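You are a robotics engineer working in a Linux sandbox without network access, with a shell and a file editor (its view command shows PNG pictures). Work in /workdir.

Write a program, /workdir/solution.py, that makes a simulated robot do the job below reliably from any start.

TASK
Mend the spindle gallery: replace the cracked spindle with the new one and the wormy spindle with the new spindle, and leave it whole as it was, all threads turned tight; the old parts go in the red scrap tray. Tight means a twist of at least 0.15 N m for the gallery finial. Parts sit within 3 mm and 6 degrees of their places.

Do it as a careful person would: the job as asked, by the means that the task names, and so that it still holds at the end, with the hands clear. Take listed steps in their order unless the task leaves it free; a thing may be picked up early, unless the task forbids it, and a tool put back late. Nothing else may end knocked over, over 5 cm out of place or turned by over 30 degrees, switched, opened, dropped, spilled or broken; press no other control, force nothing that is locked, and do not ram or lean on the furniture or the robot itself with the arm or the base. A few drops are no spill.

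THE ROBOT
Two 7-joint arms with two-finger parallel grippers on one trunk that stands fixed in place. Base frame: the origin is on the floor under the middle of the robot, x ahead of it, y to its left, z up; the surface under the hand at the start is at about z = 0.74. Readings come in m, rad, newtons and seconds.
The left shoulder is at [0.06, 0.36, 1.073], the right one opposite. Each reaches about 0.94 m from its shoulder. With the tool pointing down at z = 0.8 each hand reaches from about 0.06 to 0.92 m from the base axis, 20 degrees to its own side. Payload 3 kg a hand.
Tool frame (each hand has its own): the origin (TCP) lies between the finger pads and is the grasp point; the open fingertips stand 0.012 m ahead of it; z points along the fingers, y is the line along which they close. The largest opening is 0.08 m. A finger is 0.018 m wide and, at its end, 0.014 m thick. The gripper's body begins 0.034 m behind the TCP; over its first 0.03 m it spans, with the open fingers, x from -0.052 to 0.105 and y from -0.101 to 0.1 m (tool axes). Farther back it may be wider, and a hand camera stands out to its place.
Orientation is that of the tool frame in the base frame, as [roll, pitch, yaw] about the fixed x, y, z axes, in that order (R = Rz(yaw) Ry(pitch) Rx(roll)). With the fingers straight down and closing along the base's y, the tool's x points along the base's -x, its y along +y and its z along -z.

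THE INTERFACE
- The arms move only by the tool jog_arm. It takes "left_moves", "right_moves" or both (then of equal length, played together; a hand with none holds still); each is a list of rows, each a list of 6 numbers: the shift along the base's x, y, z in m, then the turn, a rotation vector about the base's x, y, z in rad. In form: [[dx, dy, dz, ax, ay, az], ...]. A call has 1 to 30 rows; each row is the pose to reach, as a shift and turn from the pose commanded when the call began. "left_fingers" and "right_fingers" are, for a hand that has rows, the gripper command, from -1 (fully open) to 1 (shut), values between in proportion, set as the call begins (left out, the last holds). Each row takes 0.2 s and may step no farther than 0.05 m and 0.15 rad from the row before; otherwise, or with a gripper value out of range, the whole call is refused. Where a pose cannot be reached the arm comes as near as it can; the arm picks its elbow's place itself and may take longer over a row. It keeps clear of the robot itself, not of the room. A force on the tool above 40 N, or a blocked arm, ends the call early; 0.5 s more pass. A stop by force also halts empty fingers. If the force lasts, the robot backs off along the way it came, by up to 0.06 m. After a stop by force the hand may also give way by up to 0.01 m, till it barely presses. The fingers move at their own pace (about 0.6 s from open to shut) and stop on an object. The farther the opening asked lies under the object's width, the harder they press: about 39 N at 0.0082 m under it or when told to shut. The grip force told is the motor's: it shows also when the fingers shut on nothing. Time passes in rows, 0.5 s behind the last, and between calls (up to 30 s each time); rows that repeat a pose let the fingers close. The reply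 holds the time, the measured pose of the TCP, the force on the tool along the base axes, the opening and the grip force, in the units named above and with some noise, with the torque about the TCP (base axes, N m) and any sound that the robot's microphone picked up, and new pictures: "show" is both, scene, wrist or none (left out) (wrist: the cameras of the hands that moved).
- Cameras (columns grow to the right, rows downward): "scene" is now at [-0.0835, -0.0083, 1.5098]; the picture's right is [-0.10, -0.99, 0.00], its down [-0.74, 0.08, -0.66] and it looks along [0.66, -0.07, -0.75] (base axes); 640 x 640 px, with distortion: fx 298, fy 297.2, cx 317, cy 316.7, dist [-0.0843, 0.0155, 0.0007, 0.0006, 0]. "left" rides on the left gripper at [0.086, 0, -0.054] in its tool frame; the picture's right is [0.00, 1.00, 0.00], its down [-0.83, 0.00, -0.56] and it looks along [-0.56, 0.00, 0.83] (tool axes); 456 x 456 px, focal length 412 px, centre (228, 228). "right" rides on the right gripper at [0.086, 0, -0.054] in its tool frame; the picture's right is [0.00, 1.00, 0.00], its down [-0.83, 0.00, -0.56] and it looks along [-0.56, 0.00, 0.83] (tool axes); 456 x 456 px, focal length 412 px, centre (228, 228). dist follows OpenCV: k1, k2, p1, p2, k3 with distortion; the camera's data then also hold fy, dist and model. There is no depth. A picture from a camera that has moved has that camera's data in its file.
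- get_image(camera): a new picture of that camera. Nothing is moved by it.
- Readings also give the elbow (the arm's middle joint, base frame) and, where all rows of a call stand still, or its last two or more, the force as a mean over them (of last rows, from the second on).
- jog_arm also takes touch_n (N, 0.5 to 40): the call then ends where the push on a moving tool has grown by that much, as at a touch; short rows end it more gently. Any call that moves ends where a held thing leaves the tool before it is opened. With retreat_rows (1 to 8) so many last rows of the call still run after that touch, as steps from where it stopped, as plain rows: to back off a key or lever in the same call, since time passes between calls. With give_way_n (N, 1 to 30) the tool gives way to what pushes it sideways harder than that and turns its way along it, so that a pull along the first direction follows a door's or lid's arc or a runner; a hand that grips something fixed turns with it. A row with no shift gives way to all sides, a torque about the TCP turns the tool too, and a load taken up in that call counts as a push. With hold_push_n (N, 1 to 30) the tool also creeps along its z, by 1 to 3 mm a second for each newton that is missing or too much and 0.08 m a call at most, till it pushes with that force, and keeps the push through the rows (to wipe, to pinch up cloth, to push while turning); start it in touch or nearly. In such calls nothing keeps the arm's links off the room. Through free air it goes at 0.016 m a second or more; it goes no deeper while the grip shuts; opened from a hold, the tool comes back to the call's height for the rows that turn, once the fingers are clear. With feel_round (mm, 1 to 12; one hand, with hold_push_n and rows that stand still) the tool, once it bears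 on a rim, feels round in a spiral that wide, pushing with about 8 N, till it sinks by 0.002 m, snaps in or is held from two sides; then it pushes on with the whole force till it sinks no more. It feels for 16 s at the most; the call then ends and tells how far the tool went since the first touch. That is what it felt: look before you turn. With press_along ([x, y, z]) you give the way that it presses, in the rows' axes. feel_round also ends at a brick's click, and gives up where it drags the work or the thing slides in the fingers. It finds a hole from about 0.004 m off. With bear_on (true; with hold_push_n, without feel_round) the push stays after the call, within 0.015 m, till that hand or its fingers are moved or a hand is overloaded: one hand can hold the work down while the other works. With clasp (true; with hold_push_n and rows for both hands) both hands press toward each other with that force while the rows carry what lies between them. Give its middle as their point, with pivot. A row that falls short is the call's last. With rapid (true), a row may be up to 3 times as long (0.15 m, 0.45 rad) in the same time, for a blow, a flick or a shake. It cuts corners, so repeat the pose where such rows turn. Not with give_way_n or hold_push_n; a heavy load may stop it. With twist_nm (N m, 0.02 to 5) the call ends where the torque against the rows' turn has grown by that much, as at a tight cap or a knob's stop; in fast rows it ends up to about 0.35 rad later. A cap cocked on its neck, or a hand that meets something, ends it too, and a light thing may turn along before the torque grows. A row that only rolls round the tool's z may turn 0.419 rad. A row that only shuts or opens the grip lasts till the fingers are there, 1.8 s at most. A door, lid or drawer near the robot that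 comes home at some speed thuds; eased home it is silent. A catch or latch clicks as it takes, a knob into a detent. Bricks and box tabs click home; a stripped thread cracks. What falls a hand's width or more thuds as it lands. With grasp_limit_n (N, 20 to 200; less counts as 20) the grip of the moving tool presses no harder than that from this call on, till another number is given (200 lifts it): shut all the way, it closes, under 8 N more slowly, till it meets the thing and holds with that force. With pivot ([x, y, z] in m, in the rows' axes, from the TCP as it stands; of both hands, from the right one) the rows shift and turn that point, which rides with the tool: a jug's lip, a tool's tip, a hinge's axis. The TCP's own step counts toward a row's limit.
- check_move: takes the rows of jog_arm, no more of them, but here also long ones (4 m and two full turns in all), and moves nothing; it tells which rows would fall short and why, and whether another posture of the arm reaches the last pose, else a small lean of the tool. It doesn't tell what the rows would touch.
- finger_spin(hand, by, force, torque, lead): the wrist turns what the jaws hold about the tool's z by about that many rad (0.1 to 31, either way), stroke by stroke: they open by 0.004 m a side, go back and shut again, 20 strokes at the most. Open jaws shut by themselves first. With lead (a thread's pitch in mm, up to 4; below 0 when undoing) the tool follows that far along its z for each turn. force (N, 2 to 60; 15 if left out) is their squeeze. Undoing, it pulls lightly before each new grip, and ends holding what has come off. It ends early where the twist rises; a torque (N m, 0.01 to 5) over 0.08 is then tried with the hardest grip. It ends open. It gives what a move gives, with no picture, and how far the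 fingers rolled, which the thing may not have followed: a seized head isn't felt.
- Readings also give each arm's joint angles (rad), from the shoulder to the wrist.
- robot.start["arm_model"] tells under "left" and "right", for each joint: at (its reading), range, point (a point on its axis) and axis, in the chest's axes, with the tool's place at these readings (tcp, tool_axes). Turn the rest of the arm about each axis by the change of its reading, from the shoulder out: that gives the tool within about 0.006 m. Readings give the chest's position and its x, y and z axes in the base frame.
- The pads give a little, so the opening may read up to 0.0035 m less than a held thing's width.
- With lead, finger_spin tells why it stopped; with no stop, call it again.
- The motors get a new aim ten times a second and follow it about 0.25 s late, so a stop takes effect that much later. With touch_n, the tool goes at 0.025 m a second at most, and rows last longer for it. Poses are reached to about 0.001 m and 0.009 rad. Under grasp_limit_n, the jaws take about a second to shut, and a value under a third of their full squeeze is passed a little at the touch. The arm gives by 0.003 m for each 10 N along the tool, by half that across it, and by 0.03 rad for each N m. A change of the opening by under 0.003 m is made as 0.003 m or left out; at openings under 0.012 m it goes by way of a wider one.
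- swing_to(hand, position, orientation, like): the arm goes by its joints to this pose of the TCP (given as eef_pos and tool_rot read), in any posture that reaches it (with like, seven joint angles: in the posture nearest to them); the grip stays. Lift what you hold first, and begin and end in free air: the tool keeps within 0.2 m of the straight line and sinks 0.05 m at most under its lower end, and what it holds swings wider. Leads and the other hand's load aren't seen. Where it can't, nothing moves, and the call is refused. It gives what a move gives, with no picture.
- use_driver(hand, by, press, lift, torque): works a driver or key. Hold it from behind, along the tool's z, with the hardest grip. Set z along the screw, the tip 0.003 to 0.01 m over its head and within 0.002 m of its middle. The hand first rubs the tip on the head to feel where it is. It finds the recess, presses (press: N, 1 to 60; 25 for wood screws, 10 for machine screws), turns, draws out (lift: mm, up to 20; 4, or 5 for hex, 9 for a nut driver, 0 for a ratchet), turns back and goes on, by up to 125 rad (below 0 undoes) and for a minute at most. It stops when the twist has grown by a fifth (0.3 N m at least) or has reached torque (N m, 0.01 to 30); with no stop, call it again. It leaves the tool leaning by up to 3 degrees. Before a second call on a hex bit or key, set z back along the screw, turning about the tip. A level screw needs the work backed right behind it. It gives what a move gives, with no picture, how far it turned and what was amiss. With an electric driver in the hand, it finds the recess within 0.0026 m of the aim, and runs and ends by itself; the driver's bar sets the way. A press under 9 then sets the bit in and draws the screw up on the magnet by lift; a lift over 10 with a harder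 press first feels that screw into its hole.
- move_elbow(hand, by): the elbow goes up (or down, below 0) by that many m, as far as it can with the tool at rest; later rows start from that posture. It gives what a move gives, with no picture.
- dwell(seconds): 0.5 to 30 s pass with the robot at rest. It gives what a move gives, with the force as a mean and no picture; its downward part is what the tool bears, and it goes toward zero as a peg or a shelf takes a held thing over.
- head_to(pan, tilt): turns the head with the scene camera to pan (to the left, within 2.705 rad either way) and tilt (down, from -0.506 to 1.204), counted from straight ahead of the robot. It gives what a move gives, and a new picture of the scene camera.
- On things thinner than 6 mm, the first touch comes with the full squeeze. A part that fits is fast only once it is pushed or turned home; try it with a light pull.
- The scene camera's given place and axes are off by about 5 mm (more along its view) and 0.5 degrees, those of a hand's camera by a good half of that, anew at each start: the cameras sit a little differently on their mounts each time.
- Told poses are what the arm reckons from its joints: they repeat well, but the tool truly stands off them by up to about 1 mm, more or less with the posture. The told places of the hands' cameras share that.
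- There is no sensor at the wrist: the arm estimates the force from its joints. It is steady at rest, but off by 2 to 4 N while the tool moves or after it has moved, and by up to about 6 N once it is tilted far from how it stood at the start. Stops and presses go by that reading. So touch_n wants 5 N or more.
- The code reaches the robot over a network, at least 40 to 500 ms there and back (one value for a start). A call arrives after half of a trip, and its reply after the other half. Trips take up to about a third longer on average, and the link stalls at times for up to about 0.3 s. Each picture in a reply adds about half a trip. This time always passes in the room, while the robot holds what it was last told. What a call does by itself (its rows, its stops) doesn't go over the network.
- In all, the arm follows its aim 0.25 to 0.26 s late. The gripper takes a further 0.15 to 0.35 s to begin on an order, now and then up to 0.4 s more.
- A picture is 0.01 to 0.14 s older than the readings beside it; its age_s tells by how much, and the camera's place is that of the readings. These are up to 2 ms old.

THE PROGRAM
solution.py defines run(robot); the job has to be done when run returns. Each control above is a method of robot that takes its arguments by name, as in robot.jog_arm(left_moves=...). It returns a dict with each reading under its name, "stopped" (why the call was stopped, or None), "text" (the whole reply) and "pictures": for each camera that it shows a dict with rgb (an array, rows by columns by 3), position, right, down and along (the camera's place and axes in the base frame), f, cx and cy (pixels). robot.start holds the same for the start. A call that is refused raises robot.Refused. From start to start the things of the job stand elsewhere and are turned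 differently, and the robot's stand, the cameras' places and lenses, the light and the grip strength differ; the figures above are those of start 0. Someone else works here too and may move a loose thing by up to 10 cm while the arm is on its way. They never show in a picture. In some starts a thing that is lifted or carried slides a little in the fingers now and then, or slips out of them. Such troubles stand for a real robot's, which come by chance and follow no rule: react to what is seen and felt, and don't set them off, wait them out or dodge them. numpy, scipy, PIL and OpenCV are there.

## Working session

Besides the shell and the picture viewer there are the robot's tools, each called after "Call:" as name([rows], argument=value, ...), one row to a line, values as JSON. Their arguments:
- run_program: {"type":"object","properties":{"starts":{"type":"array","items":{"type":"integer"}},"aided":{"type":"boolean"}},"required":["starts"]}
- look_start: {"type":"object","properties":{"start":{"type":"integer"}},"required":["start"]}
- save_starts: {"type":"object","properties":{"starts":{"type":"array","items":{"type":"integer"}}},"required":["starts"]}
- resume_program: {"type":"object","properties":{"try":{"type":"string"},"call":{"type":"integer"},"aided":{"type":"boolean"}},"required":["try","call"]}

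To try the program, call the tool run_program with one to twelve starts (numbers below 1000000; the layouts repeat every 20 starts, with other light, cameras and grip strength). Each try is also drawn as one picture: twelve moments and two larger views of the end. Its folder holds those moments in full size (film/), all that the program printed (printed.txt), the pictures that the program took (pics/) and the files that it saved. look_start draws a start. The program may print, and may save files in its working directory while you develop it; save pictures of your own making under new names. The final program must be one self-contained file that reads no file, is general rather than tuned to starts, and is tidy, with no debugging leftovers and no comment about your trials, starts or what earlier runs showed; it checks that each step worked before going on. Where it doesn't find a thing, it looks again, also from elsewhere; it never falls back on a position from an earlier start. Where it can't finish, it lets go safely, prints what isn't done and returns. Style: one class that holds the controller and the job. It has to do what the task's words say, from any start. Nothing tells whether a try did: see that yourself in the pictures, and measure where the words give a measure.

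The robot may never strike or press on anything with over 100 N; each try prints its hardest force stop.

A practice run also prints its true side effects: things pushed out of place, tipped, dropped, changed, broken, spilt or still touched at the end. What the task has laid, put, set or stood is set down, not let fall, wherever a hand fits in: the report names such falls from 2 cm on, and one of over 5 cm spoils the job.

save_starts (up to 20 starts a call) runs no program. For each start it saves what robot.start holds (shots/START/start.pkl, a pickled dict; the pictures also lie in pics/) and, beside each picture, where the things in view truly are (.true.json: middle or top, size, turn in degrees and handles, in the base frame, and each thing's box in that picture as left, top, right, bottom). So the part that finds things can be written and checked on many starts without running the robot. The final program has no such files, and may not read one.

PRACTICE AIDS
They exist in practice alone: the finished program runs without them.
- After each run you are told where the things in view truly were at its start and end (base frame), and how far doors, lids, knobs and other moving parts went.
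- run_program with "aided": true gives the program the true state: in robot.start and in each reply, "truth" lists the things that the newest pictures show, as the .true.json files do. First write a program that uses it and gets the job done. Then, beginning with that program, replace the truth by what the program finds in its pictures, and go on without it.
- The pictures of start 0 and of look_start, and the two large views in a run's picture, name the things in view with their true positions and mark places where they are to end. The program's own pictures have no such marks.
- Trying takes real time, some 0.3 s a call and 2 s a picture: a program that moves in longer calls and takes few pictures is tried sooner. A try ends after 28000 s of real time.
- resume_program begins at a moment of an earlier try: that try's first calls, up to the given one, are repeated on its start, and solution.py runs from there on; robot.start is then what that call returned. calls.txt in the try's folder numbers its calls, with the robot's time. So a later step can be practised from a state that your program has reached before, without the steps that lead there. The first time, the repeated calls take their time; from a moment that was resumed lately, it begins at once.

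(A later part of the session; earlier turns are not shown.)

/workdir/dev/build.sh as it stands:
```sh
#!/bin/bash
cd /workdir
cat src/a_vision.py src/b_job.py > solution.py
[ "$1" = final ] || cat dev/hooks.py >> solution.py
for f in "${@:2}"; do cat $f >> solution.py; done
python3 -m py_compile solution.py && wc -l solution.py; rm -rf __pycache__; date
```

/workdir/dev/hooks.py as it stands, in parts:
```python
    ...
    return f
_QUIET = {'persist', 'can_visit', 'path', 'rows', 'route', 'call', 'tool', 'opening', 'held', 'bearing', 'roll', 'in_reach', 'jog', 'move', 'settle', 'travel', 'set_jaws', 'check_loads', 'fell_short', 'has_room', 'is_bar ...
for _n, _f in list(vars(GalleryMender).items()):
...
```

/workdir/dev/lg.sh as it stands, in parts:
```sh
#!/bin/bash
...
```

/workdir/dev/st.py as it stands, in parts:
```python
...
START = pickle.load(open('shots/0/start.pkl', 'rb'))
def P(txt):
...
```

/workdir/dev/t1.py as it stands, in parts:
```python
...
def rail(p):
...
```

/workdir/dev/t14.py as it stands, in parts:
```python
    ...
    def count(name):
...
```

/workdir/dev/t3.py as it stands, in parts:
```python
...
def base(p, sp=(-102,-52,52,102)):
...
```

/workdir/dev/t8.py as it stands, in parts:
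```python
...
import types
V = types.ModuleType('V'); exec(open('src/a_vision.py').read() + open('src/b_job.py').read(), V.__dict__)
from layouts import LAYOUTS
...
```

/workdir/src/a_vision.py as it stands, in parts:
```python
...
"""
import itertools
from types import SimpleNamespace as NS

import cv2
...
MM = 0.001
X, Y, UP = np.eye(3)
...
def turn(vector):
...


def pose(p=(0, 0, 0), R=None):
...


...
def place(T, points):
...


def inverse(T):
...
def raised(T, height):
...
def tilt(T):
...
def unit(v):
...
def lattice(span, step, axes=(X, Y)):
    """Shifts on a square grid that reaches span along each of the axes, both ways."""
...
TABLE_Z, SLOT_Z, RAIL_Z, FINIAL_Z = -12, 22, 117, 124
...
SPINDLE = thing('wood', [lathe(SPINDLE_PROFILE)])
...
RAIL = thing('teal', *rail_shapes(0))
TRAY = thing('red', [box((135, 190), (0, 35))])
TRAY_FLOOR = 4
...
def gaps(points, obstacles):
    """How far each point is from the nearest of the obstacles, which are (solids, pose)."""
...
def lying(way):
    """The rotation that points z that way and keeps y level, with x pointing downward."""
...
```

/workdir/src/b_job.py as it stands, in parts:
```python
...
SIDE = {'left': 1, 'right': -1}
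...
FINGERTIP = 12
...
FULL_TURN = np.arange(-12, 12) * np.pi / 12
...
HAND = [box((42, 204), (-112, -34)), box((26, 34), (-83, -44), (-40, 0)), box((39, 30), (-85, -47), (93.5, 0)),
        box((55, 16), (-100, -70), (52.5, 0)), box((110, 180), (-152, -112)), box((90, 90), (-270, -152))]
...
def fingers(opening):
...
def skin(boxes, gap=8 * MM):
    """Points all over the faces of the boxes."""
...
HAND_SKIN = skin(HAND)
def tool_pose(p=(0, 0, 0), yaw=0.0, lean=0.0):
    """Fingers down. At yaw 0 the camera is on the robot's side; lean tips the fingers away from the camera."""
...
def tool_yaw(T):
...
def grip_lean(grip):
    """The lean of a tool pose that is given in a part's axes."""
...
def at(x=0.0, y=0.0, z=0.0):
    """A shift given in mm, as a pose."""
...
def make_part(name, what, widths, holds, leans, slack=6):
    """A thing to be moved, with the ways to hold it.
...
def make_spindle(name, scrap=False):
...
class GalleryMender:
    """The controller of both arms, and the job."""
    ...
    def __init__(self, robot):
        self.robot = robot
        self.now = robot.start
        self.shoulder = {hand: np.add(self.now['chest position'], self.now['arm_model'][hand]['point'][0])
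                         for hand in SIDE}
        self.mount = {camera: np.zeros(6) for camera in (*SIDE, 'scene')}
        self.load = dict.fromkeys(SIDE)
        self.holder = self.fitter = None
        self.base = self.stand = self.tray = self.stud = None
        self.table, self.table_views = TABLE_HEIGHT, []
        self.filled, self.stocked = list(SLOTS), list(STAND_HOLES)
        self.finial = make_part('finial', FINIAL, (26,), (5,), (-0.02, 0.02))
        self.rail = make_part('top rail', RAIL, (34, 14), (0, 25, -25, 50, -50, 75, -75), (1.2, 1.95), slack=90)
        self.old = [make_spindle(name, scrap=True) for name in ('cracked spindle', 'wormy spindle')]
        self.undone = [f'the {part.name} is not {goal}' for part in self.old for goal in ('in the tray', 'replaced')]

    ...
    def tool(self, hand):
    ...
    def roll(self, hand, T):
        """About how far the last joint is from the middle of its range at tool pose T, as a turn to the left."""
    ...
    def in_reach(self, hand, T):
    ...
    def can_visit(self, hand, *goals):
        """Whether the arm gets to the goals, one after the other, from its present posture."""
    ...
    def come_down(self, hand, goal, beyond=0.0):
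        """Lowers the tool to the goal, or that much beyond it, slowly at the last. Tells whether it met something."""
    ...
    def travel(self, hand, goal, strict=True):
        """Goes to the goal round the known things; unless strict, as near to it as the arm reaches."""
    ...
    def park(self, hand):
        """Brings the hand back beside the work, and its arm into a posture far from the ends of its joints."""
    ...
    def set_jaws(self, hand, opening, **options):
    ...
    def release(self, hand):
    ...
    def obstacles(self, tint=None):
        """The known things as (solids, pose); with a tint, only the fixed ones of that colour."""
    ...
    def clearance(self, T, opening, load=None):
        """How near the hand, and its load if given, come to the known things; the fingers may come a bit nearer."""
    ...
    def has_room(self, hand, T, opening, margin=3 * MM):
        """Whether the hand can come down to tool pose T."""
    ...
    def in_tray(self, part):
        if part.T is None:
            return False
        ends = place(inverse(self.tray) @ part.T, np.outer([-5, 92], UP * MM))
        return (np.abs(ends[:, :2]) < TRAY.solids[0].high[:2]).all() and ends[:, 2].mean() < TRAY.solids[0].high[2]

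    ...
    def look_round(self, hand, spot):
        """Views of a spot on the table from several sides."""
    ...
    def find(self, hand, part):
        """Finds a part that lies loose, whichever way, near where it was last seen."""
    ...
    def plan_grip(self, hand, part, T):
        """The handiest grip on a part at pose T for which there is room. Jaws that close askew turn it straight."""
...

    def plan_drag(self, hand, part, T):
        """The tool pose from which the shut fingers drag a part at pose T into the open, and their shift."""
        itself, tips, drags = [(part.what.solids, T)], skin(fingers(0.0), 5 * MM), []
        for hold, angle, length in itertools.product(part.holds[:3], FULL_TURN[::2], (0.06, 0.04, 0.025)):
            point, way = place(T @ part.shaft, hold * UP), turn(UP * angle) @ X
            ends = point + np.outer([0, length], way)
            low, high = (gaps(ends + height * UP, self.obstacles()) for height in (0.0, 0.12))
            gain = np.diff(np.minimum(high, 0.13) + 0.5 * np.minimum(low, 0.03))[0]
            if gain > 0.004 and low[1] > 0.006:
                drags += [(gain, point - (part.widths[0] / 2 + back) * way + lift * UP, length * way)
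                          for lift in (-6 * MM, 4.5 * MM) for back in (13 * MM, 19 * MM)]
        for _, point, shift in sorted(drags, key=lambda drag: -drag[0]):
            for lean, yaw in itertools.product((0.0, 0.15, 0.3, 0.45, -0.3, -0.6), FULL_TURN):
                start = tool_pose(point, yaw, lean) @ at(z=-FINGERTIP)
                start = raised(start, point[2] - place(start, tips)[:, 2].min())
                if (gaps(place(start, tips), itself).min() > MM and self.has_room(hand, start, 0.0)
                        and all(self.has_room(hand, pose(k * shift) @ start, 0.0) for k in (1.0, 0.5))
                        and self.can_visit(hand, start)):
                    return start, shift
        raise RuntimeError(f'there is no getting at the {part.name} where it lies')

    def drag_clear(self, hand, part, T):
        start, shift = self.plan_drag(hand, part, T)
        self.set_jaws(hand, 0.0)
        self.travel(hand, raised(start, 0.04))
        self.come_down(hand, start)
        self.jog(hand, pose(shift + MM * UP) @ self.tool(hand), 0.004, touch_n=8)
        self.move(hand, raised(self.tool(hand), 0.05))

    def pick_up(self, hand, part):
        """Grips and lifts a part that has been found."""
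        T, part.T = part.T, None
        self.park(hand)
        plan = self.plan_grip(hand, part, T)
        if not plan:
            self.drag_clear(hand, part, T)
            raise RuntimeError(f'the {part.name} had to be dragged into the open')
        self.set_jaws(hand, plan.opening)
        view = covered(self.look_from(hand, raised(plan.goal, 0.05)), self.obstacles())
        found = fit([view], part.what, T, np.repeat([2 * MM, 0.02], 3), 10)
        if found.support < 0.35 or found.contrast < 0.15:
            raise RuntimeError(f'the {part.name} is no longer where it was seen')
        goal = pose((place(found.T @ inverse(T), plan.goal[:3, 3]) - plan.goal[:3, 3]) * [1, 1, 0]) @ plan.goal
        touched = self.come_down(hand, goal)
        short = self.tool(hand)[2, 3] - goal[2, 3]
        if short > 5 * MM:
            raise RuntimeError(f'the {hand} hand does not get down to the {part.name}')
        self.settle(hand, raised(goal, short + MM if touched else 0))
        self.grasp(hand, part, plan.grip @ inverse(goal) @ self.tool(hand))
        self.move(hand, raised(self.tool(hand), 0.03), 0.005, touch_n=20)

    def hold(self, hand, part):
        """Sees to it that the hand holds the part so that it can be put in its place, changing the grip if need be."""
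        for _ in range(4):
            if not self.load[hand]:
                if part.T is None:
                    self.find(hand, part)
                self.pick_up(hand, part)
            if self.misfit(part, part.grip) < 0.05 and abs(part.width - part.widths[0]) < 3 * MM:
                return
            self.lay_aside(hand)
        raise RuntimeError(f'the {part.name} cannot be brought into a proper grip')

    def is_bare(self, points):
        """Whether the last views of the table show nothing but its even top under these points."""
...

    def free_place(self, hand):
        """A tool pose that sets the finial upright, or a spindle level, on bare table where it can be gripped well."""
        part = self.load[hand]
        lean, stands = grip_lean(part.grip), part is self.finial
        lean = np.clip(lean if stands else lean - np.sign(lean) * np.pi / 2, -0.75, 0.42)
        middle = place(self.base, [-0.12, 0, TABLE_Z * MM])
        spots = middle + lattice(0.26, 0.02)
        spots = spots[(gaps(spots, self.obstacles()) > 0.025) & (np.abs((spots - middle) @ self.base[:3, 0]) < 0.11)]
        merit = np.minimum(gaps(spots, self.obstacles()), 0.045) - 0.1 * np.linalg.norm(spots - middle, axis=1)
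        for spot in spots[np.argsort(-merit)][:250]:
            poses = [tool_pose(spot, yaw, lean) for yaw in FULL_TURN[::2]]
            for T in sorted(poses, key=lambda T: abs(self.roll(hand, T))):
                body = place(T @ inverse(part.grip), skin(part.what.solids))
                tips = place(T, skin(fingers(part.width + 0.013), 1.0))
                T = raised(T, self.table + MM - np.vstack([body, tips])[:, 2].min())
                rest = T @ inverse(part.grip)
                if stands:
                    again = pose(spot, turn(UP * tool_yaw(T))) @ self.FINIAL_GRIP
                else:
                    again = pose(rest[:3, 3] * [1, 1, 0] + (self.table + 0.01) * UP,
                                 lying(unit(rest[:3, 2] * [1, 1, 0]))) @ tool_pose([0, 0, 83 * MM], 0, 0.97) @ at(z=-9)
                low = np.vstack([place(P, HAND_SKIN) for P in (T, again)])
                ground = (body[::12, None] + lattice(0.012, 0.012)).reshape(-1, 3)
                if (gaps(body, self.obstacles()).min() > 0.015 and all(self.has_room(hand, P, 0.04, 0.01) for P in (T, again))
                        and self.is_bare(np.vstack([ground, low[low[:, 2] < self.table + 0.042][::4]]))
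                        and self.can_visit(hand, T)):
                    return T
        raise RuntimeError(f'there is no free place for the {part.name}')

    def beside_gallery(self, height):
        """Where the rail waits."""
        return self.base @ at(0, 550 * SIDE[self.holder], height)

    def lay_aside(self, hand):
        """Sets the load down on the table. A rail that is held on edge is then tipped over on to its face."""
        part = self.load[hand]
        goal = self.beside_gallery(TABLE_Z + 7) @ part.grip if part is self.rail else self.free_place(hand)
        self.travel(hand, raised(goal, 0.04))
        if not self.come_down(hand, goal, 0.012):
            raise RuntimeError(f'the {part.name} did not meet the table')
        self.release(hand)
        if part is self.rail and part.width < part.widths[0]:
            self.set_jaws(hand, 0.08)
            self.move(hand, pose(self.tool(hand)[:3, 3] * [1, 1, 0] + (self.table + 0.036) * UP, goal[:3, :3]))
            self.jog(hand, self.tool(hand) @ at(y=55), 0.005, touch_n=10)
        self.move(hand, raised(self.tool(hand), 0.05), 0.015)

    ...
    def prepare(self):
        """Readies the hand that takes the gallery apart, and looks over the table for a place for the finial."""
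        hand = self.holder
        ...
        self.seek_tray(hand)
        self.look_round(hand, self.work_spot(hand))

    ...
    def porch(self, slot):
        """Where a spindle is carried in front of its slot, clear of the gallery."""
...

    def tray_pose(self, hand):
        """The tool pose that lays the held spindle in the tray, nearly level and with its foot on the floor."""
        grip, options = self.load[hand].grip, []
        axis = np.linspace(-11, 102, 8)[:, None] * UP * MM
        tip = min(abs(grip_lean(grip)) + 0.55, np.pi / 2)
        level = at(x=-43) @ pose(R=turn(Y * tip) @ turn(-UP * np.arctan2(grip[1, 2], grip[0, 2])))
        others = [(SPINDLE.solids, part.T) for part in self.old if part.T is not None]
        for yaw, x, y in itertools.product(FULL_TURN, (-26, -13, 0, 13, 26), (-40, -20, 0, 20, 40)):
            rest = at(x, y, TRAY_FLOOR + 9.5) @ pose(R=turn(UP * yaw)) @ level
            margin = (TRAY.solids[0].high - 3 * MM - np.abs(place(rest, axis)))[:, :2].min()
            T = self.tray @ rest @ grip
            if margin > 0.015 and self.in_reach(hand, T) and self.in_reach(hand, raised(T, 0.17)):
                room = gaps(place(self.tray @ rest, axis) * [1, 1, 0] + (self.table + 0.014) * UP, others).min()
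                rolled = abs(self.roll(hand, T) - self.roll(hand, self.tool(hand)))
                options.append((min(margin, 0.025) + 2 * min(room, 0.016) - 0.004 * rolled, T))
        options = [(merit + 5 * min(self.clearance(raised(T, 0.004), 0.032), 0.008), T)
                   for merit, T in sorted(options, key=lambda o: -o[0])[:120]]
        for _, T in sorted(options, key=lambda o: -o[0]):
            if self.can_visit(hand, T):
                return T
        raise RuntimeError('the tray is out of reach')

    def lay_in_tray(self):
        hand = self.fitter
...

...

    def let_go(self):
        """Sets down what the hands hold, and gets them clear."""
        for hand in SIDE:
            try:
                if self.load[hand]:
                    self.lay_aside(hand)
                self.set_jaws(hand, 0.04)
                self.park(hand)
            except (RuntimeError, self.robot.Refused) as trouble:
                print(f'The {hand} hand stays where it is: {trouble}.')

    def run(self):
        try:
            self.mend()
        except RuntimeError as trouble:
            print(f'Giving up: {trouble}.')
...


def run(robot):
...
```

View /tmp/m.png

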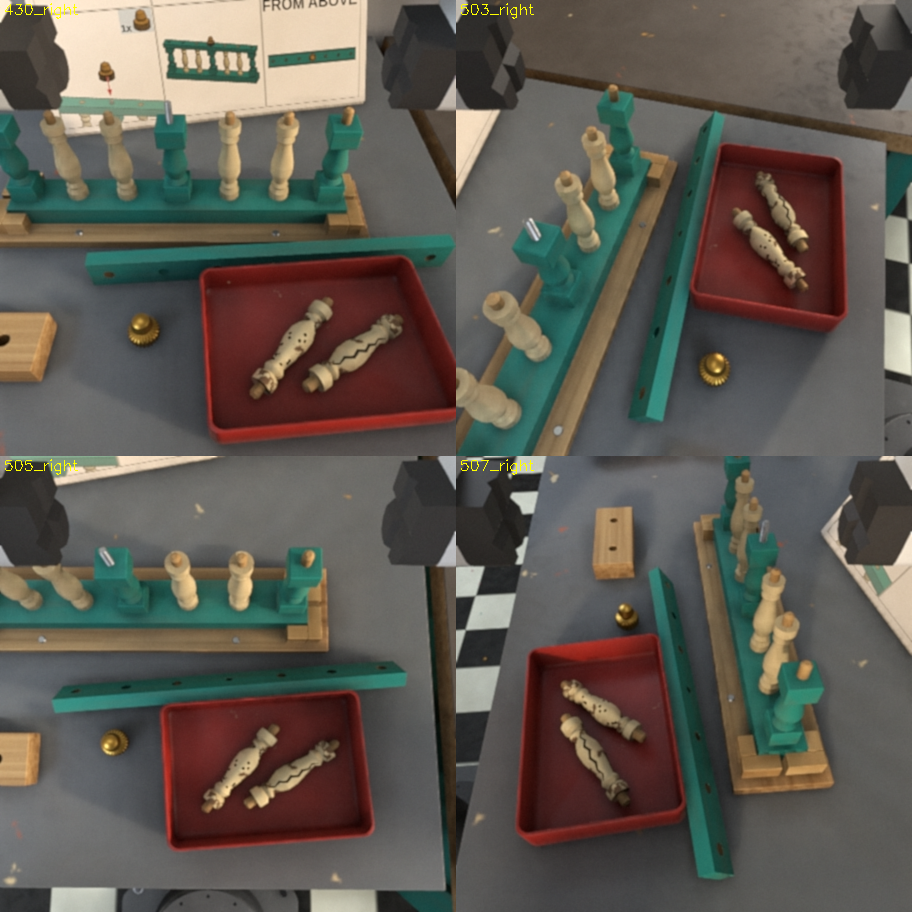

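```bash
cd /workdir && python3 - <<'EOF'
s = open('src/b_job.py').read()
def rep(a, b, n=1):
    global s
    assert s.count(a) == n, (a, s.count(a))
    s = s.replace(a, b)
def between(a, b, new):
    global s
    i, k = s.index(a), s.index(b)
    assert s.count(a) == 1 and i < k
    s = s[:i] + new + s[k:]

rep("make_part('top rail', RAIL, (34, 14), (0, 25, -25, 50, -50, 75, -75), (1.2, 1.95), slack=90)",
    "make_part('top rail', RAIL, (34, 14), sorted(range(-150, 151, 25), key=abs), (1.2, 1.95), 90)")

between("    def plan_drag(self", "    def drag_clear(self", '''    def plan_drag(self, hand, part, T):
        """The tool pose from which the shut fingers drag a part at pose T into the open, and their shift."""
        things, tips, drags = self.obstacles(), skin(fingers(0.0), 5 * MM), []
        radius = part.widths[0] / 2
        for hold, angle in itertools.product(np.unique(np.linspace(part.holds.min(), part.holds.max(), 5)),
                                             FULL_TURN[::2]):
            point, way = place(T @ part.shaft, hold * UP), turn(UP * angle) @ X
            low, high = (gaps(point + np.outer(np.arange(6) * 0.01, way) + z * UP, things) for z in (0.0, 0.12))
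            gain = np.minimum(high, 0.13) + 0.5 * np.minimum(low, 0.03)
            gain = (gain - gain[0]) * np.cumprod(low >= min(low[0], radius))
            if gain.max() > 0.004:
                drags += [(gain.max(), point - (radius + back) * way + lift * UP, way, 0.01 * gain.argmax() + back - 0.01)
                          for lift in (-6 * MM, 3 * MM, 6 * MM) for back in (8 * MM, 13 * MM, 19 * MM)]
        leans = (0.0, 0.15, 0.3, 0.38, 0.46, 0.54, -0.3, -0.6)
        turns = [tool_pose((0, 0, 0), yaw, lean) @ at(z=-FINGERTIP) for lean in leans for yaw in FULL_TURN]
        turns = [raised(R, -place(R, tips)[:, 2].min()) for R in turns]
        outlines = np.array([place(R, skin(HAND + fingers(0.0), 0.05)) for R in turns])
        for _, point, way, length in sorted(drags, key=lambda drag: -drag[0]):
            roomy = gaps(point + outlines.reshape(-1, 3), things).reshape(len(turns), -1).min(1) > 0
            for start in (pose(point) @ R for R in itertools.compress(turns, roomy)):
                if gaps(place(start, tips), [(part.what.solids, T)]).min() > MM and self.has_room(hand, start, 0.0):
                    far = max(itertools.takewhile(lambda d: self.has_room(hand, pose(d * way) @ start, 0.0),
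                                                  np.linspace(0.2, 1, 5) * length), default=0)
                    if far > min(0.015, length - MM) and self.can_visit(hand, start):
                        return start, far * way
        raise RuntimeError(f'there is no getting at the {part.name} where it lies')

''')

rep('''        """Grips and lifts a part that has been found."""
        T, part.T = part.T, None
        self.park(hand)
        plan = self.plan_grip(hand, part, T)
        if not plan:
            self.drag_clear(hand, part, T)
            raise RuntimeError(f'the {part.name} had to be dragged into the open')
''', '''        """Grips and lifts a part that lies loose, dragging it into the open first if need be."""
        for _ in range(4):
            if part.T is None:
                self.find(hand, part)
            T, part.T = part.T, None
            self.park(hand)
            plan = self.plan_grip(hand, part, T)
            if plan:
                break
            self.drag_clear(hand, part, T)
        else:
            raise RuntimeError(f'the {part.name} does not come into the open')
''')
rep('''                if part.T is None:
                    self.find(hand, part)
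                self.pick_up(hand, part)
''', '''                self.pick_up(hand, part)
''')
rep('''        self.travel(hand, raised(goal, 0.04))
        if not self.come_down(hand, goal, 0.012):
''', '''        self.travel(hand, raised(goal, 0.04))
        if not self.come_down(hand, raised(goal, 0.015), 0.027):
''')

between("    def tray_pose(self", "    def lay_in_tray(self", '''    def tray_pose(self, hand):
        """The tool pose that lays the held spindle in the tray, as level as may be and with its foot on the floor."""
        grip, axis = self.load[hand].grip, np.linspace(-11, 102, 8)[:, None] * UP * MM
        others = [(SPINDLE.solids, part.T) for part in self.old if part.T is not None]
        for tip in min(abs(grip_lean(grip)) + 0.55, np.pi / 2) - np.arange(4) * 0.15:
            level, options = at(x=-43) @ pose(R=turn(Y * tip) @ turn(-UP * np.arctan2(grip[1, 2], grip[0, 2]))), []
            for yaw, x, y in itertools.product(FULL_TURN, (-26, -13, 0, 13, 26), (-40, -20, 0, 20, 40)):
                rest = at(x, y, TRAY_FLOOR + 9.5) @ pose(R=turn(UP * yaw)) @ level
                margin = (TRAY.solids[0].high - 3 * MM - np.abs(place(rest, axis)))[:, :2].min()
                T = self.tray @ rest @ grip
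                if margin > 0.015 and self.in_reach(hand, T) and self.in_reach(hand, raised(T, 0.17)):
                    room = gaps(place(self.tray @ rest, axis) * [1, 1, 0] + (self.table + 0.014) * UP, others).min()
                    rolled = abs(self.roll(hand, T) - self.roll(hand, self.tool(hand)))
                    clear = self.clearance(raised(T, 0.004), 0.032)
                    if clear > 2 * MM:
                        options.append((min(margin, 0.025) + 2 * min(room, 0.016) + 5 * min(clear, 0.008)
                                        - 0.004 * rolled, T))
            for _, T in sorted(options, key=lambda option: -option[0])[:40]:
                if self.can_visit(hand, T):
                    return T
        raise RuntimeError('the tray is out of reach')

''')
open('src/b_job.py', 'w').write(s)
EOF
cat > dev/t16.py <<'EOF'
"""synthetic drops near the gallery"""
exec(open('dev/st.py').read())
from multiprocessing import Pool
def job(n):
    gx, gy, tx, ty, th = LAYOUTS[n]
    j = V.GalleryMender(V.NS(start=START, check_move=None)); j.holder, j.fitter = 'right', 'left'; j.can_visit = lambda *a: True
    j.rail.shaft = V.pose(R=np.array([-V.UP, -V.X, V.Y]).T); j.base = V.pose([gx, gy, 0.752]); j.rail.home = j.finial.home = False
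    j.tray = V.pose([tx, ty, 0.74], V.turn(V.UP * np.radians(th + 90))); j.stand = V.pose([gx - 0.155, gy + 0.16, 0.74])
    return j
def one(a):
    kind, seed = a; r = np.random.default_rng(seed); j = job(seed % 20); t = time.time()
    for _ in range(1000):
        if kind == 'spindle':
            part, hand = V.make_spindle('old', True), 'left'; j.filled = [-102, -52, 52]
            ang = np.pi / 2 + r.normal() * 0.15 + np.pi * r.integers(2); way = V.turn(V.UP * ang) @ V.X
            c = np.array([r.uniform(55, 75) * (1 if r.random() < 0.25 else -1), r.uniform(-130, 160), -2]) * MM
            T = j.base @ V.pose(c - 0.044 * way, V.lying(way))
        else:
            part, hand = j.rail, 'right'; j.stocked = [] if r.random() < 0.5 else j.stocked; edge = r.random() < 0.4
            T = j.base @ V.pose(np.array([r.uniform(52, 100) * (1 if r.random() < 0.3 else -1), r.uniform(-150, 30), 5 if edge else -5]) * MM, V.turn(V.UP * r.normal() * 0.15) @ V.turn(V.Y * edge * np.pi / 2))
        if V.gaps(V.place(T, V.skin(part.what.solids) * 0.97), j.obstacles()).min() > 0: break
    else: return 'none'
    loc = lambda P: (V.place(V.inverse(j.base), P[:3, 3]) * 1e3).round().astype(int)
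    out = '%d %s %s: ' % (seed, loc(T @ V.at(z=44 * (kind == 'spindle'))), 'edge' if kind == 'rail' and edge else '')
    p = j.plan_grip(hand, part, T)
    if p: return out + 'grip %s hold %.0f yaw %.1f lean %.2f %.0fs' % (loc(p.goal), (V.inverse(part.shaft) @ p.grip)[2, 3] * 1e3, V.tool_yaw(p.goal), V.grip_lean(p.goal), time.time() - t)
    t1 = time.time()
    try: a, b = j.plan_drag(hand, part, T)
    except RuntimeError: return out + 'NO DRAG %.0fs %.0fs' % (t1 - t, time.time() - t1)
    return out + 'drag %s by %s yaw %.1f lean %.2f %.0fs %.0fs' % (loc(a), (b * 1e3).round()[:2], V.tool_yaw(a), V.grip_lean(a), t1 - t, time.time() - t1)
if __name__ == '__main__':
    with Pool(2) as Pl:
        for x in Pl.imap(one, [(sys.argv[1], i) for i in range(int(sys.argv[2]))]): print(x, flush=True)
EOF
export OMP_NUM_THREADS=1; python3 dev/t16.py spindle 24; python3 dev/t16.py rail 20
```

```text
0 [-67  28  -2] : drag [-42  29  16] by [-35.  -0.] yaw -0.5 lean 0.38 5s 2s
1 [-58 -40  -2] : drag [-38 -73  20] by [-34.  19.] yaw -0.0 lean 0.54 4s 2s
2 [71 44 -2] : NO DRAG 1s 9s
3 [65 83 -2] : drag [44 83 15] by [21.  0.] yaw -3.1 lean 0.15 4s 1s
4 [75 46 -2] : grip [83 90  5] hold -2 yaw 0.7 lean -0.75 4s
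5 [  63 -116   -2] : NO DRAG 0s 8s
6 [-68  67  -2] : drag [-45  29  16] by [-39.  -0.] yaw -0.5 lean 0.38 5s 1s
7 [ 71 -43  -2] : NO DRAG 1s 8s
8 [-64 -99  -2] : drag [-43 -73  16] by [-34.  20.] yaw -0.0 lean 0.46 4s 0s
9 [-67  78  -2] : drag [-50  26  16] by [-34.  19.] yaw -0.5 lean 0.30 5s 4s
10 [72 19 -2] : grip [78 57  1] hold 83 yaw -2.8 lean -0.00 4s
11 [ 67 -87  -2] : NO DRAG 1s 8s
12 [ 59 -29  -2] : NO DRAG 1s 8s
13 [ 67 134  -2] : grip [ 66 174   4] hold 3 yaw -2.6 lean 0.15 4s
14 [-69  56  -2] : drag [-42  16  17] by [-59.  -0.] yaw 0.3 lean 0.54 4s 0s
15 [-64  97  -2] : drag [-39 110  16] by [-25. -14.] yaw -3.1 lean -0.00 4s 5s
16 [ -72 -117   -2] : drag [-47 -98  16] by [-19.  -0.] yaw -0.0 lean 0.38 3s 1s
17 [-66 -68  -2] : drag [ -41 -120   20] by [-27.  16.] yaw -0.3 lean 0.54 4s 1s
18 [ 61 151  -2] : grip [ 66 198   7] hold 91 yaw 1.2 lean -0.75 2s
19 [ 60 -40  -2] : NO DRAG 3s 8s
20 [ -71 -129   -2] : drag [-42 -89  17] by [-39.  -0.] yaw -0.0 lean 0.54 4s 0s
21 [69 53 -2] : drag [46 92 15] by [21.  0.] yaw -3.1 lean 0.15 3s 2s
22 [-68 116  -2] : drag [-46  91  15] by [-34. -19.] yaw -0.0 lean 0.15 4s 1s
23 [62  2 -2] : NO DRAG 2s 8s
0 [-78  -3  -5] : drag [-51 -22  16] by [-31.  18.] yaw 0.3 lean 0.38 1s 1s
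1 [ 78 -14  -5] : grip [  91 -171    5] hold -157 yaw -1.5 lean -0.60 2s
2 [ 91 -42   5] edge: grip [ 112 -165    5] hold -125 yaw 1.7 lean 0.30 2s
3 [ 87 -80   5] edge: grip [  81 -204   14] hold -125 yaw 1.5 lean -0.00 3s
4 [ 99 -41  -5] : grip [  99 -191    1] hold -150 yaw 1.6 lean -0.00 1s
5 [  77 -140   -5] : drag [  45 -202   16] by [ 41. -24.] yaw 1.3 lean 0.46 1s 2s
6 [-70  28   5] edge: drag [-53 -60  23] by [-42.  24.] yaw -0.0 lean 0.30 4s 0s
7 [ 89 -96  -5] : grip [  71 -221    4] hold -126 yaw 1.4 lean 0.15 1s
8 [-67   7  -5] : drag [-41  82  17] by [-53.  -0.] yaw -0.0 lean 0.54 1s 0s
9 [  87 -149    5] edge: grip [  82 -198   14] hold -50 yaw 1.5 lean -0.00 1s
10 [ 92 -58   5] edge: grip [  94 -183    5] hold -125 yaw 1.6 lean 0.30 3s
11 [  81 -123   -5] : grip [  73 -223    1] hold -100 yaw 1.5 lean -0.00 1s
12 [-72 -66   5] edge: drag [-56   9  14] by [-53.  -0.] yaw -0.0 lean 0.30 7s 1s
13 [  91 -136   -5] : grip [  94 -189    4] hold -53 yaw 1.6 lean 0.30 1s
14 [-86 -35   5] edge: drag [ -45 -151   26] by [-29. -51.] yaw -0.0 lean 0.46 6s 1s
15 [ -82 -145    5] edge: grip [ -81 -195   14] hold -50 yaw 1.6 lean -0.00 1s
16 [ 98 -49   5] edge: grip [ 102 -175    8] hold -126 yaw 1.6 lean 0.30 2s
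17 [ -79 -111    5] edge: grip [ -79 -188   14] hold -76 yaw 1.6 lean 0.15 2s
18 [ 98 -17  -5] : drag [  59 -167   13] by [32.  0.] yaw -3.1 lean 0.30 1s 0s
19 [ 93 -80  -5] : grip [113  18   1] hold 100 yaw 1.4 lean -0.00 1s
```

```bash
cd /workdir && python3 - <<'EOF'
s = open('src/b_job.py').read()
def between(a, b, new):
    global s
    i, k = s.index(a), s.index(b)
    assert s.count(a) == 1 and i < k
    s = s[:i] + new + s[k:]
between("    def plan_drag(self", "    def drag_clear(self", '''    def shoves(self, part, T):
        """Yields ways to shove a part at pose T into the open: the place of the fingertips, and their shift."""
        things, shoves, radius = self.obstacles(), [], part.widths[0] / 2
        spots = place(T @ part.shaft, np.outer(np.linspace(part.holds.min(), part.holds.max(), 5), UP))
        ways = [(spot, spot, turn(UP * angle) @ X * 0.01) for spot in spots for angle in FULL_TURN[::2]]
        if part is self.rail:
            first, *_, last = sorted(spots, key=lambda spot: -SIDE[self.holder] * spot[1])
            ways.append((last + 0.012 * unit(last - first), first, 0.02 * unit((first - last) * [1, 1, 0])))
        for spot, freed, step in ways:
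            low, high = (gaps(freed + np.outer(range(6), step) + z * UP, things) for z in (0.0, 0.12))
            gain = np.minimum(high, 0.14) + 0.5 * np.minimum(low, 0.03)
            gain = (gain - gain[0]) * np.cumprod(low >= min(low[0], radius) - 2 * MM)
            if gain.max() > 0.004:
                shoves.append((gain.max() + (spot is not freed), spot, step * gain.argmax()))
        for _, spot, shift in sorted(shoves, key=lambda shove: -shove[0]):
            for lift, back in itertools.product((-6 * MM, 3 * MM, 6 * MM), (8 * MM, 13 * MM, 19 * MM)):
                yield spot - (radius + back) * unit(shift) + lift * UP, shift + (back - 0.01) * unit(shift)

    def plan_shove(self, hand, part, T):
        """The tool pose from which the shut fingers shove a part at pose T into the open, and their shift."""
        tips, leans = skin(fingers(0.0), 5 * MM), (0.0, 0.15, 0.3, 0.38, 0.46, 0.54, -0.3, -0.6)
        turns = [tool_pose((0, 0, 0), yaw, lean) @ at(z=-FINGERTIP) for lean in leans for yaw in FULL_TURN]
        turns = [raised(R, -place(R, tips)[:, 2].min()) for R in turns]
        outlines = np.vstack([place(R, skin(HAND + fingers(0.0), 0.05)) for R in turns])
        for point, shift in self.shoves(part, T):
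            roomy = gaps(point + outlines, self.obstacles()).reshape(len(turns), -1).min(1) > 0
            for start in (pose(point) @ R for R in itertools.compress(turns, roomy)):
                if gaps(place(start, tips), [(part.what.solids, T)]).min() > MM and self.has_room(hand, start, 0.0):
                    share = max(itertools.takewhile(lambda k: self.has_room(hand, pose(k * shift) @ start, 0.0),
                                                    np.linspace(0.125, 1, 8)), default=0)
                    if share > 0.3 and self.can_visit(hand, start):
                        return start, share * shift
        raise RuntimeError(f'there is no getting at the {part.name} where it lies')

''')
s = s.replace('drag_clear', 'shove_clear').replace('self.plan_drag', 'self.plan_shove').replace('dragging it into the open', 'shoving it into the open')
open('src/b_job.py', 'w').write(s)
EOF
sed -i 's/plan_drag/plan_shove/' dev/t16.py dev/t15.py dev/t11.py; sed -i "s/'spots_round', /'spots_round', 'shoves', 'work_spot', /" dev/hooks.py
export OMP_NUM_THREADS=1; python3 dev/t16.py rail 40 | grep -v grip;  python3 dev/t16.py spindle 16 | grep -v grip; python3 dev/t15.py 020_start61,4,spindle 020_start64,6,rail
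```

```text
0 [-78  -3  -5] : drag [-51 -22  16] by [-32.  18.] yaw 0.3 lean 0.38 1s 2s
5 [  77 -140   -5] : drag [  45 -202   16] by [ 45. -26.] yaw 1.3 lean 0.46 0s 2s
6 [-70  28   5] edge: drag [-53 -60  23] by [-42.  24.] yaw -0.0 lean 0.30 4s 0s
8 [-67   7  -5] : drag [-64 194   3] by [ -3. -98.] yaw -0.0 lean 0.15 1s 0s
12 [-72 -66   5] edge: drag [-100  119   13] by [ 14. -97.] yaw -0.0 lean 0.15 6s 0s
14 [-86 -35   5] edge: drag [ -45 -151   26] by [-29. -51.] yaw -0.0 lean 0.46 5s 1s
18 [ 98 -17  -5] : drag [ 63 -92   3] by [46.  0.] yaw -3.1 lean 0.15 1s 1s
20 [-85 -35  -5] : drag [-89 152   1] by [  2. -98.] yaw -0.0 lean -0.00 1s 0s
21 [ 86 -36  -5] : drag [  51 -112   16] by [27.  0.] yaw 2.9 lean 0.38 1s 2s
25 [ 81 -96  -5] : drag [  55 -233   14] by [ 34. -19.] yaw 1.0 lean 0.54 1s 7s
27 [-58  18   5] edge: drag [-56 209  26] by [ -1. -39.] yaw -2.9 lean -0.30 5s 4s
31 [-84 -28   5] edge: drag [-93 159  22] by [ 0. -7.] yaw -0.0 lean 0.15 5s 1s
34 [-77  14  -5] : drag [-93 201   3] by [  7. -98.] yaw -0.0 lean 0.15 1s 0s
38 [-87  18   5] edge: drag [-111  203   11] by [  5. -36.] yaw -1.0 lean -0.00 5s 0s
0 [-67  28  -2] : drag [-42  29  16] by [-37.  -0.] yaw -0.5 lean 0.38 5s 2s
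1 [-58 -40  -2] : drag [-38 -73  20] by [-34.  19.] yaw -0.0 lean 0.54 4s 3s
2 [71 44 -2] : NO DRAG 1s 10s
3 [65 83 -2] : drag [44 83 15] by [27.  0.] yaw -3.1 lean 0.15 4s 1s
5 [  63 -116   -2] : NO DRAG 0s 8s
6 [-68  67  -2] : drag [-45  29  16] by [-37.  -0.] yaw -0.5 lean 0.38 5s 1s
7 [ 71 -43  -2] : NO DRAG 1s 9s
8 [-64 -99  -2] : drag [-43 -73  16] by [-32.  18.] yaw -0.0 lean 0.46 4s 1s
9 [-67  78  -2] : drag [-50  26  16] by [-34.  19.] yaw -0.5 lean 0.30 5s 4s
11 [ 67 -87  -2] : NO DRAG 1s 8s
12 [ 59 -29  -2] : NO DRAG 1s 8s
14 [-69  56  -2] : drag [-43  17  17] by [-22.  -0.] yaw -0.0 lean 0.54 5s 0s
15 [-64  97  -2] : drag [-43 110  16] by [-13.  -7.] yaw -3.1 lean -0.30 5s 5s
020_start61 4 spindle ends [array([-61., 126.,   2.]), array([-55.,  38.,  -0.])] tilt 1.59 tray [-158. -103.  -12.] stand [-154.  161.  -12.] [] [-102, 52, 102] runs/020_start61/pics/321_left.png
  drag [-42. 108.  23.] [-93. 138.  23.] yaw -0.00 lean 0.46 12s
020_start64 6 rail ends [array([-82.,  77.,   5.]), array([ -60., -262.,    5.])] tilt 1.56 tray [-151. -127.  -12.] stand [-156.  159.  -12.] [] [-102, 52, 102, -52] runs/020_start64/pics/430_right.png
  grip [ -61. -243.    5.] cost 2.73 yaw 1.64 lean -0.00 [ 0.   -0.15  0.  ] 3s
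```

```bash
cd /workdir && python3 - <<'EOF'
s = open('src/b_job.py').read()
def rep(a, b, n=1):
    global s
    assert s.count(a) == n, (a, s.count(a))
    s = s.replace(a, b)
def between(a, b, new):
    global s
    i, k = s.index(a), s.index(b)
    assert s.count(a) == 1 and i < k
    s = s[:i] + new + s[k:]
rep("shoves.append((gain.max() + (spot is not freed), spot, step * gain.argmax()))", "shoves.append((gain.max() * (1 if spot is freed else 4), spot, step * gain.argmax()))")
between("    def free_place(self", "    def beside_gallery(self", '''    def work_spot(self):
        """The spot on the table in front of the gallery, round which parts are set down."""
        return place(self.base, np.array([-120, 0, TABLE_Z]) * MM)

    def way_to_lay(self, part, yaw):
        """How the held finial is set upright, or a spindle level, on the work spot, and then gripped properly."""
        lean, spot = grip_lean(part.grip), self.work_spot()
        T = tool_pose(spot, yaw, np.clip(lean if part is self.finial else lean - np.sign(lean) * np.pi / 2, -0.75, 0.42))
        body = place(T @ inverse(part.grip), skin(part.what.solids))
        T = raised(T, self.table + MM - np.vstack([body, place(T, skin(fingers(part.width + 0.013)))])[:, 2].min())
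        rest = T @ inverse(part.grip)
        if part is self.finial:
            again = pose(spot, turn(UP * yaw)) @ self.FINIAL_GRIP
        else:
            again = pose(rest[:3, 3] * [1, 1, 0] + (self.table + 0.01) * UP, lying(unit(rest[:3, 2] * [1, 1, 0])))
            again = again @ tool_pose(part.holds[0] * UP, 0, 0.97) @ at(z=-9)
        low = np.vstack([place(T, HAND_SKIN), place(again, HAND_SKIN)])
        return NS(poses=(T, again), body=body, ground=(body[::12, None] + lattice(0.012, 0.012)).reshape(-1, 3),
                  low=low[low[:, 2] < self.table + 0.042][::4])

    def free_place(self, hand):
        """A tool pose that sets the load on bare table, if possible with room to grip it properly afterwards."""
        spot, things, shifts = self.work_spot(), self.obstacles(), lattice(0.26, 0.02)
        ahead, sideways = (shifts @ self.base[:3, :2]).T
        shifts = shifts[(gaps(spot + shifts, things) > 0.025) & (np.abs(ahead) < 0.11) & (sideways * SIDE[hand] > -0.11)]
        merit = np.minimum(gaps(spot + shifts, things), 0.045) - 0.1 * np.linalg.norm(shifts, axis=1)
        ways = [self.way_to_lay(self.load[hand], yaw)
                for yaw in sorted(FULL_TURN, key=lambda yaw: abs(self.roll(hand, tool_pose(spot, yaw))))]
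        for margin, count in ((0.01, 2), (0.003, 2), (0.003, 1)):
            for shift, way in itertools.product(shifts[np.argsort(-merit)], ways):
                poses, low = [pose(shift) @ T for T in way.poses[:count]], way.low + shift
                if (gaps(way.body + shift, things).min() > margin + 0.005
                        and all(self.has_room(hand, T, 0.04, margin) for T in poses)
                        and self.is_bare(np.vstack([way.ground + shift, low[gaps(low, things) > 0.035]]))
                        and self.can_visit(hand, poses[0])):
                    return poses[0]
        raise RuntimeError(f'there is no free place for the {self.load[hand].name}')

''')
rep("self.look_round(hand, self.work_spot(hand))", "self.look_round(hand, self.work_spot())")
between("    def let_go(self):", "    def run(self):", '''    def let_go(self):
        """Sets down what the hands hold, if need be right where they are, and gets them clear."""
        for hand in SIDE:
            with suppress(RuntimeError, self.robot.Refused):
                if self.load[hand]:
                    self.lay_aside(hand)
            with suppress(RuntimeError, self.robot.Refused):
                if self.load[hand]:
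                    self.come_down(hand, raised(self.tool(hand), self.table + 0.015 - self.tool(hand)[2, 3]))
                    self.release(hand)
            with suppress(RuntimeError, self.robot.Refused):
                self.set_jaws(hand, 0.05)
                self.park(hand)

''')
open('src/b_job.py', 'w').write(s)
s = open('src/a_vision.py').read()
rep("import itertools\n", "import itertools\nfrom contextlib import suppress\n")
open('src/a_vision.py', 'w').write(s)
EOF
sed -i "s/'shoves', /'shoves', 'way_to_lay', /" dev/hooks.py
export OMP_NUM_THREADS=1; time python3 dev/t14.py
cat > dev/t17.py <<'EOF'
exec(open('dev/t16.py').read().split("def one")[0])
def one(n):
    j = job(n); out = '%d ' % n
    for lean in (0.7, 1.57, 1.0, -1.1, -0.7):
        part = j.old[0]; part.grip = V.tool_pose([0, 0, 0.083], 0, lean); j.load['left'] = part; t = time.time()
        j.tool = lambda h: j.porch(102) @ V.tool_pose([0, 0, 0.083], 0, 0.7)
        try: T = j.tray_pose('left'); out += '| %.1f: t%.2f l%.2f c%.0f %.0fs ' % (lean, V.tilt(T @ V.inverse(part.grip)), V.grip_lean(T), 1e3 * j.clearance(V.raised(T, 0.004), 0.032), time.time() - t)
        except RuntimeError: out += '| %.1f NONE ' % lean
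    return out
if __name__ == '__main__':
    with Pool(2) as Pl:
        for x in Pl.imap(one, range(0, 20, 2)): print(x, flush=True)
EOF
python3 dev/t17.py
```

```text
[0.571      0.206      0.75850392]
{('has_room', False): 140, ('has_room', True): 55, ('is_bare', True): 1} [array([-166.,  -80.,  -12.]), array([-158.,  159.,  -12.]), array([-200.,   59.,  -13.])] ['runs/020_start67/pics/422_left.png', 'runs/020_start67/pics/424_left.png', 'runs/020_start67/pics/426_left.png', 'runs/020_start67/pics/429_left.png']
[0.41910018 0.00419056 0.75770392]
{('has_room', False): 587, ('has_room', True): 208, ('is_bare', True): 1} [array([-168., -120.,  -12.]), array([-155.,  162.,  -12.]), array([-140.,   19.,  -12.])] ['runs/020_start68/pics/275_left.png', 'runs/020_start68/pics/277_left.png', 'runs/020_start68/pics/279_left.png', 'runs/020_start68/pics/281_left.png']
0 | 0.7: t1.25 l-0.55 c9 1s | 1.6: t1.57 l-0.00 c3 0s | 1.0: t1.55 l-0.55 c2 0s | -1.1: t1.57 l0.47 c2 0s | -0.7: t1.25 l0.55 c14 1s 
2 | 0.7: t1.25 l-0.55 c14 0s | 1.6: t1.57 l-0.00 c3 1s | 1.0: t1.55 l-0.55 c2 0s | -1.1: t1.57 l0.47 c2 0s | -0.7: t1.25 l0.55 c18 1s 
4 | 0.7: t1.25 l-0.55 c12 1s | 1.6: t1.57 l-0.00 c3 0s | 1.0: t1.55 l-0.55 c2 0s | -1.1: t1.57 l0.47 c2 0s | -0.7: t1.25 l0.55 c14 1s 
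6 | 0.7: t1.25 l-0.55 c15 0s | 1.6: t1.57 l-0.00 c3 1s | 1.0: t1.55 l-0.55 c2 0s | -1.1: t1.57 l0.47 c2 0s | -0.7: t1.25 l0.55 c14 0s 
8 | 0.7: t1.25 l-0.55 c14 0s | 1.6: t1.57 l-0.00 c3 1s | 1.0: t1.55 l-0.55 c2 0s | -1.1: t1.57 l0.47 c2 0s | -0.7: t1.25 l0.55 c14 1s 
10 | 0.7: t1.25 l-0.55 c7 0s | 1.6: t1.57 l-0.00 c3 0s | 1.0: t1.55 l-0.55 c2 0s | -1.1: t1.57 l0.47 c2 0s | -0.7: t1.25 l0.55 c14 0s 
12 | 0.7: t1.25 l-0.55 c14 0s | 1.6: t1.57 l-0.00 c3 0s | 1.0: t1.55 l-0.55 c2 0s | -1.1: t1.57 l0.47 c2 0s | -0.7: t1.25 l0.55 c14 0s 
14 | 0.7: t1.25 l-0.55 c10 0s | 1.6: t1.57 l-0.00 c3 1s | 1.0: t1.55 l-0.55 c2 0s | -1.1: t1.57 l0.47 c2 0s | -0.7: t1.25 l0.55 c14 1s 
16 | 0.7: t1.25 l-0.55 c9 0s | 1.6: t1.57 l-0.00 c3 0s | 1.0: t1.55 l-0.55 c2 0s | -1.1: t1.57 l0.47 c2 0s | -0.7: t1.25 l0.55 c14 1s 
18 | 0.7: t1.25 l-0.55 c14 0s | 1.6: t1.57 l-0.00 c3 1s | 1.0: t1.55 l-0.55 c2 0s | -1.1: t1.57 l0.47 c2 0s | -0.7: t1.25 l0.55 c14 0s 
real	0m10.485s
user	0m10.385s
sys	0m0.084s
```

```bash
cd /workdir && python3 - <<'EOF'
s = open('src/b_job.py').read()
def rep(a, b, n=1):
    global s
    assert s.count(a) == n, (a, s.count(a))
    s = s.replace(a, b)
rep('''            level, options = at(x=-43) @ pose(R=turn(Y * tip) @ turn(-UP * np.arctan2(grip[1, 2], grip[0, 2]))), []
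''', '''            level, options = at(x=-43) @ pose(R=turn(Y * tip) @ turn(-UP * np.arctan2(grip[1, 2], grip[0, 2]))), []
            level = raised(level, max(9.5 * MM, -place(level @ grip, skin(fingers(0.032)))[:, 2].min()))
''')
rep("rest = at(x, y, TRAY_FLOOR + 9.5) @", "rest = at(x, y, TRAY_FLOOR) @")
rep("if clear > 2 * MM:", "if clear > 3 * MM:")
open('src/b_job.py', 'w').write(s)
EOF
export OMP_NUM_THREADS=1; python3 dev/t17.py; dev/build.sh dev
```

```text
0 | 0.7: t1.25 l-0.55 c9 1s | 1.6: t1.57 l-0.00 c7 0s | 1.0: t1.55 l-0.55 c7 0s | -1.1: t1.57 l0.47 c7 0s | -0.7: t1.25 l0.55 c14 0s 
2 | 0.7: t1.25 l-0.55 c14 0s | 1.6: t1.57 l-0.00 c7 1s | 1.0: t1.55 l-0.55 c7 0s | -1.1: t1.57 l0.47 c7 0s | -0.7: t1.25 l0.55 c18 0s 
4 | 0.7: t1.25 l-0.55 c12 1s | 1.6: t1.57 l-0.00 c7 0s | 1.0: t1.55 l-0.55 c7 1s | -1.1: t1.57 l0.47 c7 1s | -0.7: t1.25 l0.55 c14 1s 
6 | 0.7: t1.25 l-0.55 c15 0s | 1.6: t1.57 l-0.00 c7 1s | 1.0: t1.55 l-0.55 c7 0s | -1.1: t1.57 l0.47 c7 0s | -0.7: t1.25 l0.55 c14 1s 
8 | 0.7: t1.25 l-0.55 c14 0s | 1.6: t1.57 l-0.00 c7 0s | 1.0: t1.55 l-0.55 c7 0s | -1.1: t1.57 l0.47 c7 0s | -0.7: t1.25 l0.55 c14 0s 
10 | 0.7: t1.25 l-0.55 c7 0s | 1.6: t1.57 l-0.00 c7 1s | 1.0: t1.55 l-0.55 c7 0s | -1.1: t1.57 l0.47 c7 0s | -0.7: t1.25 l0.55 c14 0s 
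12 | 0.7: t1.25 l-0.55 c14 0s | 1.6: t1.57 l-0.00 c7 0s | 1.0: t1.55 l-0.55 c7 0s | -1.1: t1.57 l0.47 c7 0s | -0.7: t1.25 l0.55 c14 0s 
14 | 0.7: t1.25 l-0.55 c10 0s | 1.6: t1.57 l-0.00 c7 0s | 1.0: t1.55 l-0.55 c7 0s | -1.1: t1.57 l0.47 c7 0s | -0.7: t1.25 l0.55 c14 1s 
16 | 0.7: t1.25 l-0.55 c9 0s | 1.6: t1.57 l-0.00 c7 0s | 1.0: t1.55 l-0.55 c7 0s | -1.1: t1.57 l0.47 c7 0s | -0.7: t1.25 l0.55 c14 1s 
18 | 0.7: t1.25 l-0.55 c14 0s | 1.6: t1.57 l-0.00 c7 0s | 1.0: t1.55 l-0.55 c7 0s | -1.1: t1.57 l0.47 c7 0s | -0.7: t1.25 l0.55 c14 0s 
1672 solution.py
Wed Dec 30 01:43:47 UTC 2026
```

```bash
cd /workdir && grep -n "XX\|DROP" runs/020_start63/log.txt | cut -c1-160; dev/lg.sh 020_start63 "> lay_in_tray" 22 2 "scrap|base"
```

```text
250:   DROP cracked spindle <[0.6693 0.0463 0.7945] h-0.2 t0.5>
253:   XX scrap_spindle the cracked spindle slipped out of the left hand
447:    DROP new spindle <[0.6693 0.0482 0.7867] h-0.3 t0.3>
537:   DROP wormy spindle <[ 0.6487 -0.1032  0.7948] h0.2 t0.2>
540:   XX scrap_spindle the wormy spindle slipped out of the left hand
623:    XX lay_in_tray the tray is no longer where it was seen
654:    XX lay_in_tray the tray is no longer where it was seen
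685:    XX lay_in_tray the tray is no longer where it was seen
716:    XX lay_in_tray the tray is no longer where it was seen
747:    XX lay_in_tray the tray is no longer where it was seen
748:  XX replace_spindle too many setbacks in one step
  > lay_in_tray
   #289 pic left | base [.669, -.055, .817] y-90 t0; red scrap tray [.494, -.082, .757] y-78 t0
  > measure_load left ns
    fit wood <[ .6281 -.0931 .7911] h-15.3 t72.4> s.09 c.02
    fit wood <[ .6201 -.0909 .7664] h-15.3 t63.0> s.12 c.01
    fit wood <[ .6152 -.0895 .7703] h-15.3 t63.0> s.09 c.00
    fit wood <[ .6096 -.0878 .7747] h-15.3 t63.1> s.11 c.01
    fit wood <[ .637 -.0955 .7924] h-15.3 t72.8> s.09 c.06
    fit wood <[ .6333 -.0945 .7918] h-15.3 t72.1> s.14 c.07
    fit wood <[ .6305 -.0937 .7918] h-15.3 t72.3> s.32 c.05
    fit wood <[ .6298 -.0935 .7907] h-15.3 t71.6> s.27 c.01
    fit wood <[ .628 -.0932 .7911] h-15.3 t72.4> s.16 c.00
    fit wood <[ .6265 -.0927 .791 ] h-15.3 t72.6> s.13 c.09
    fit wood <[ .6242 -.0919 .7913] h-15.3 t72.9> s.21 c.17
    fit wood <[ .6225 -.0915 .7902] h-15.3 t72.4> s.12 c.09
    fit wood <[ .6196 -.0906 .7905] h-15.3 t72.1> s.09 c.13
  < load <[ .6281 -.0929 .791 ] h-15.3 t72.1> tcp in part [-.0004 -.   .037 ] lean -1.108
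  > tray_pose left
  < tray_pose <[ .4902 -.1071 .753 ] h132.0 t153.5>
   #291 657.6s l n6 -> [.4898, -.1071, .8037] [3.138, .463, 2.306] F [3.4, -1.0, .8] Tz -.02 o .02 38.9
   #292 659.8s l n6 {touch_n: 6} -> [.4905, -.108, .7762] [3.14, .466, 2.306] F [2.4, -.5, 1.7] Tz .24 o .02 39.1 !! stopped in row 5 (left hand): the force on the tool changed by as much as was asked; the commanded pose now lies on the rows line, as far along
   #293 pic left | red scrap tray [.494, -.081, .757] y-78 t0; base [.669, -.055, .817] y-90 t0
```

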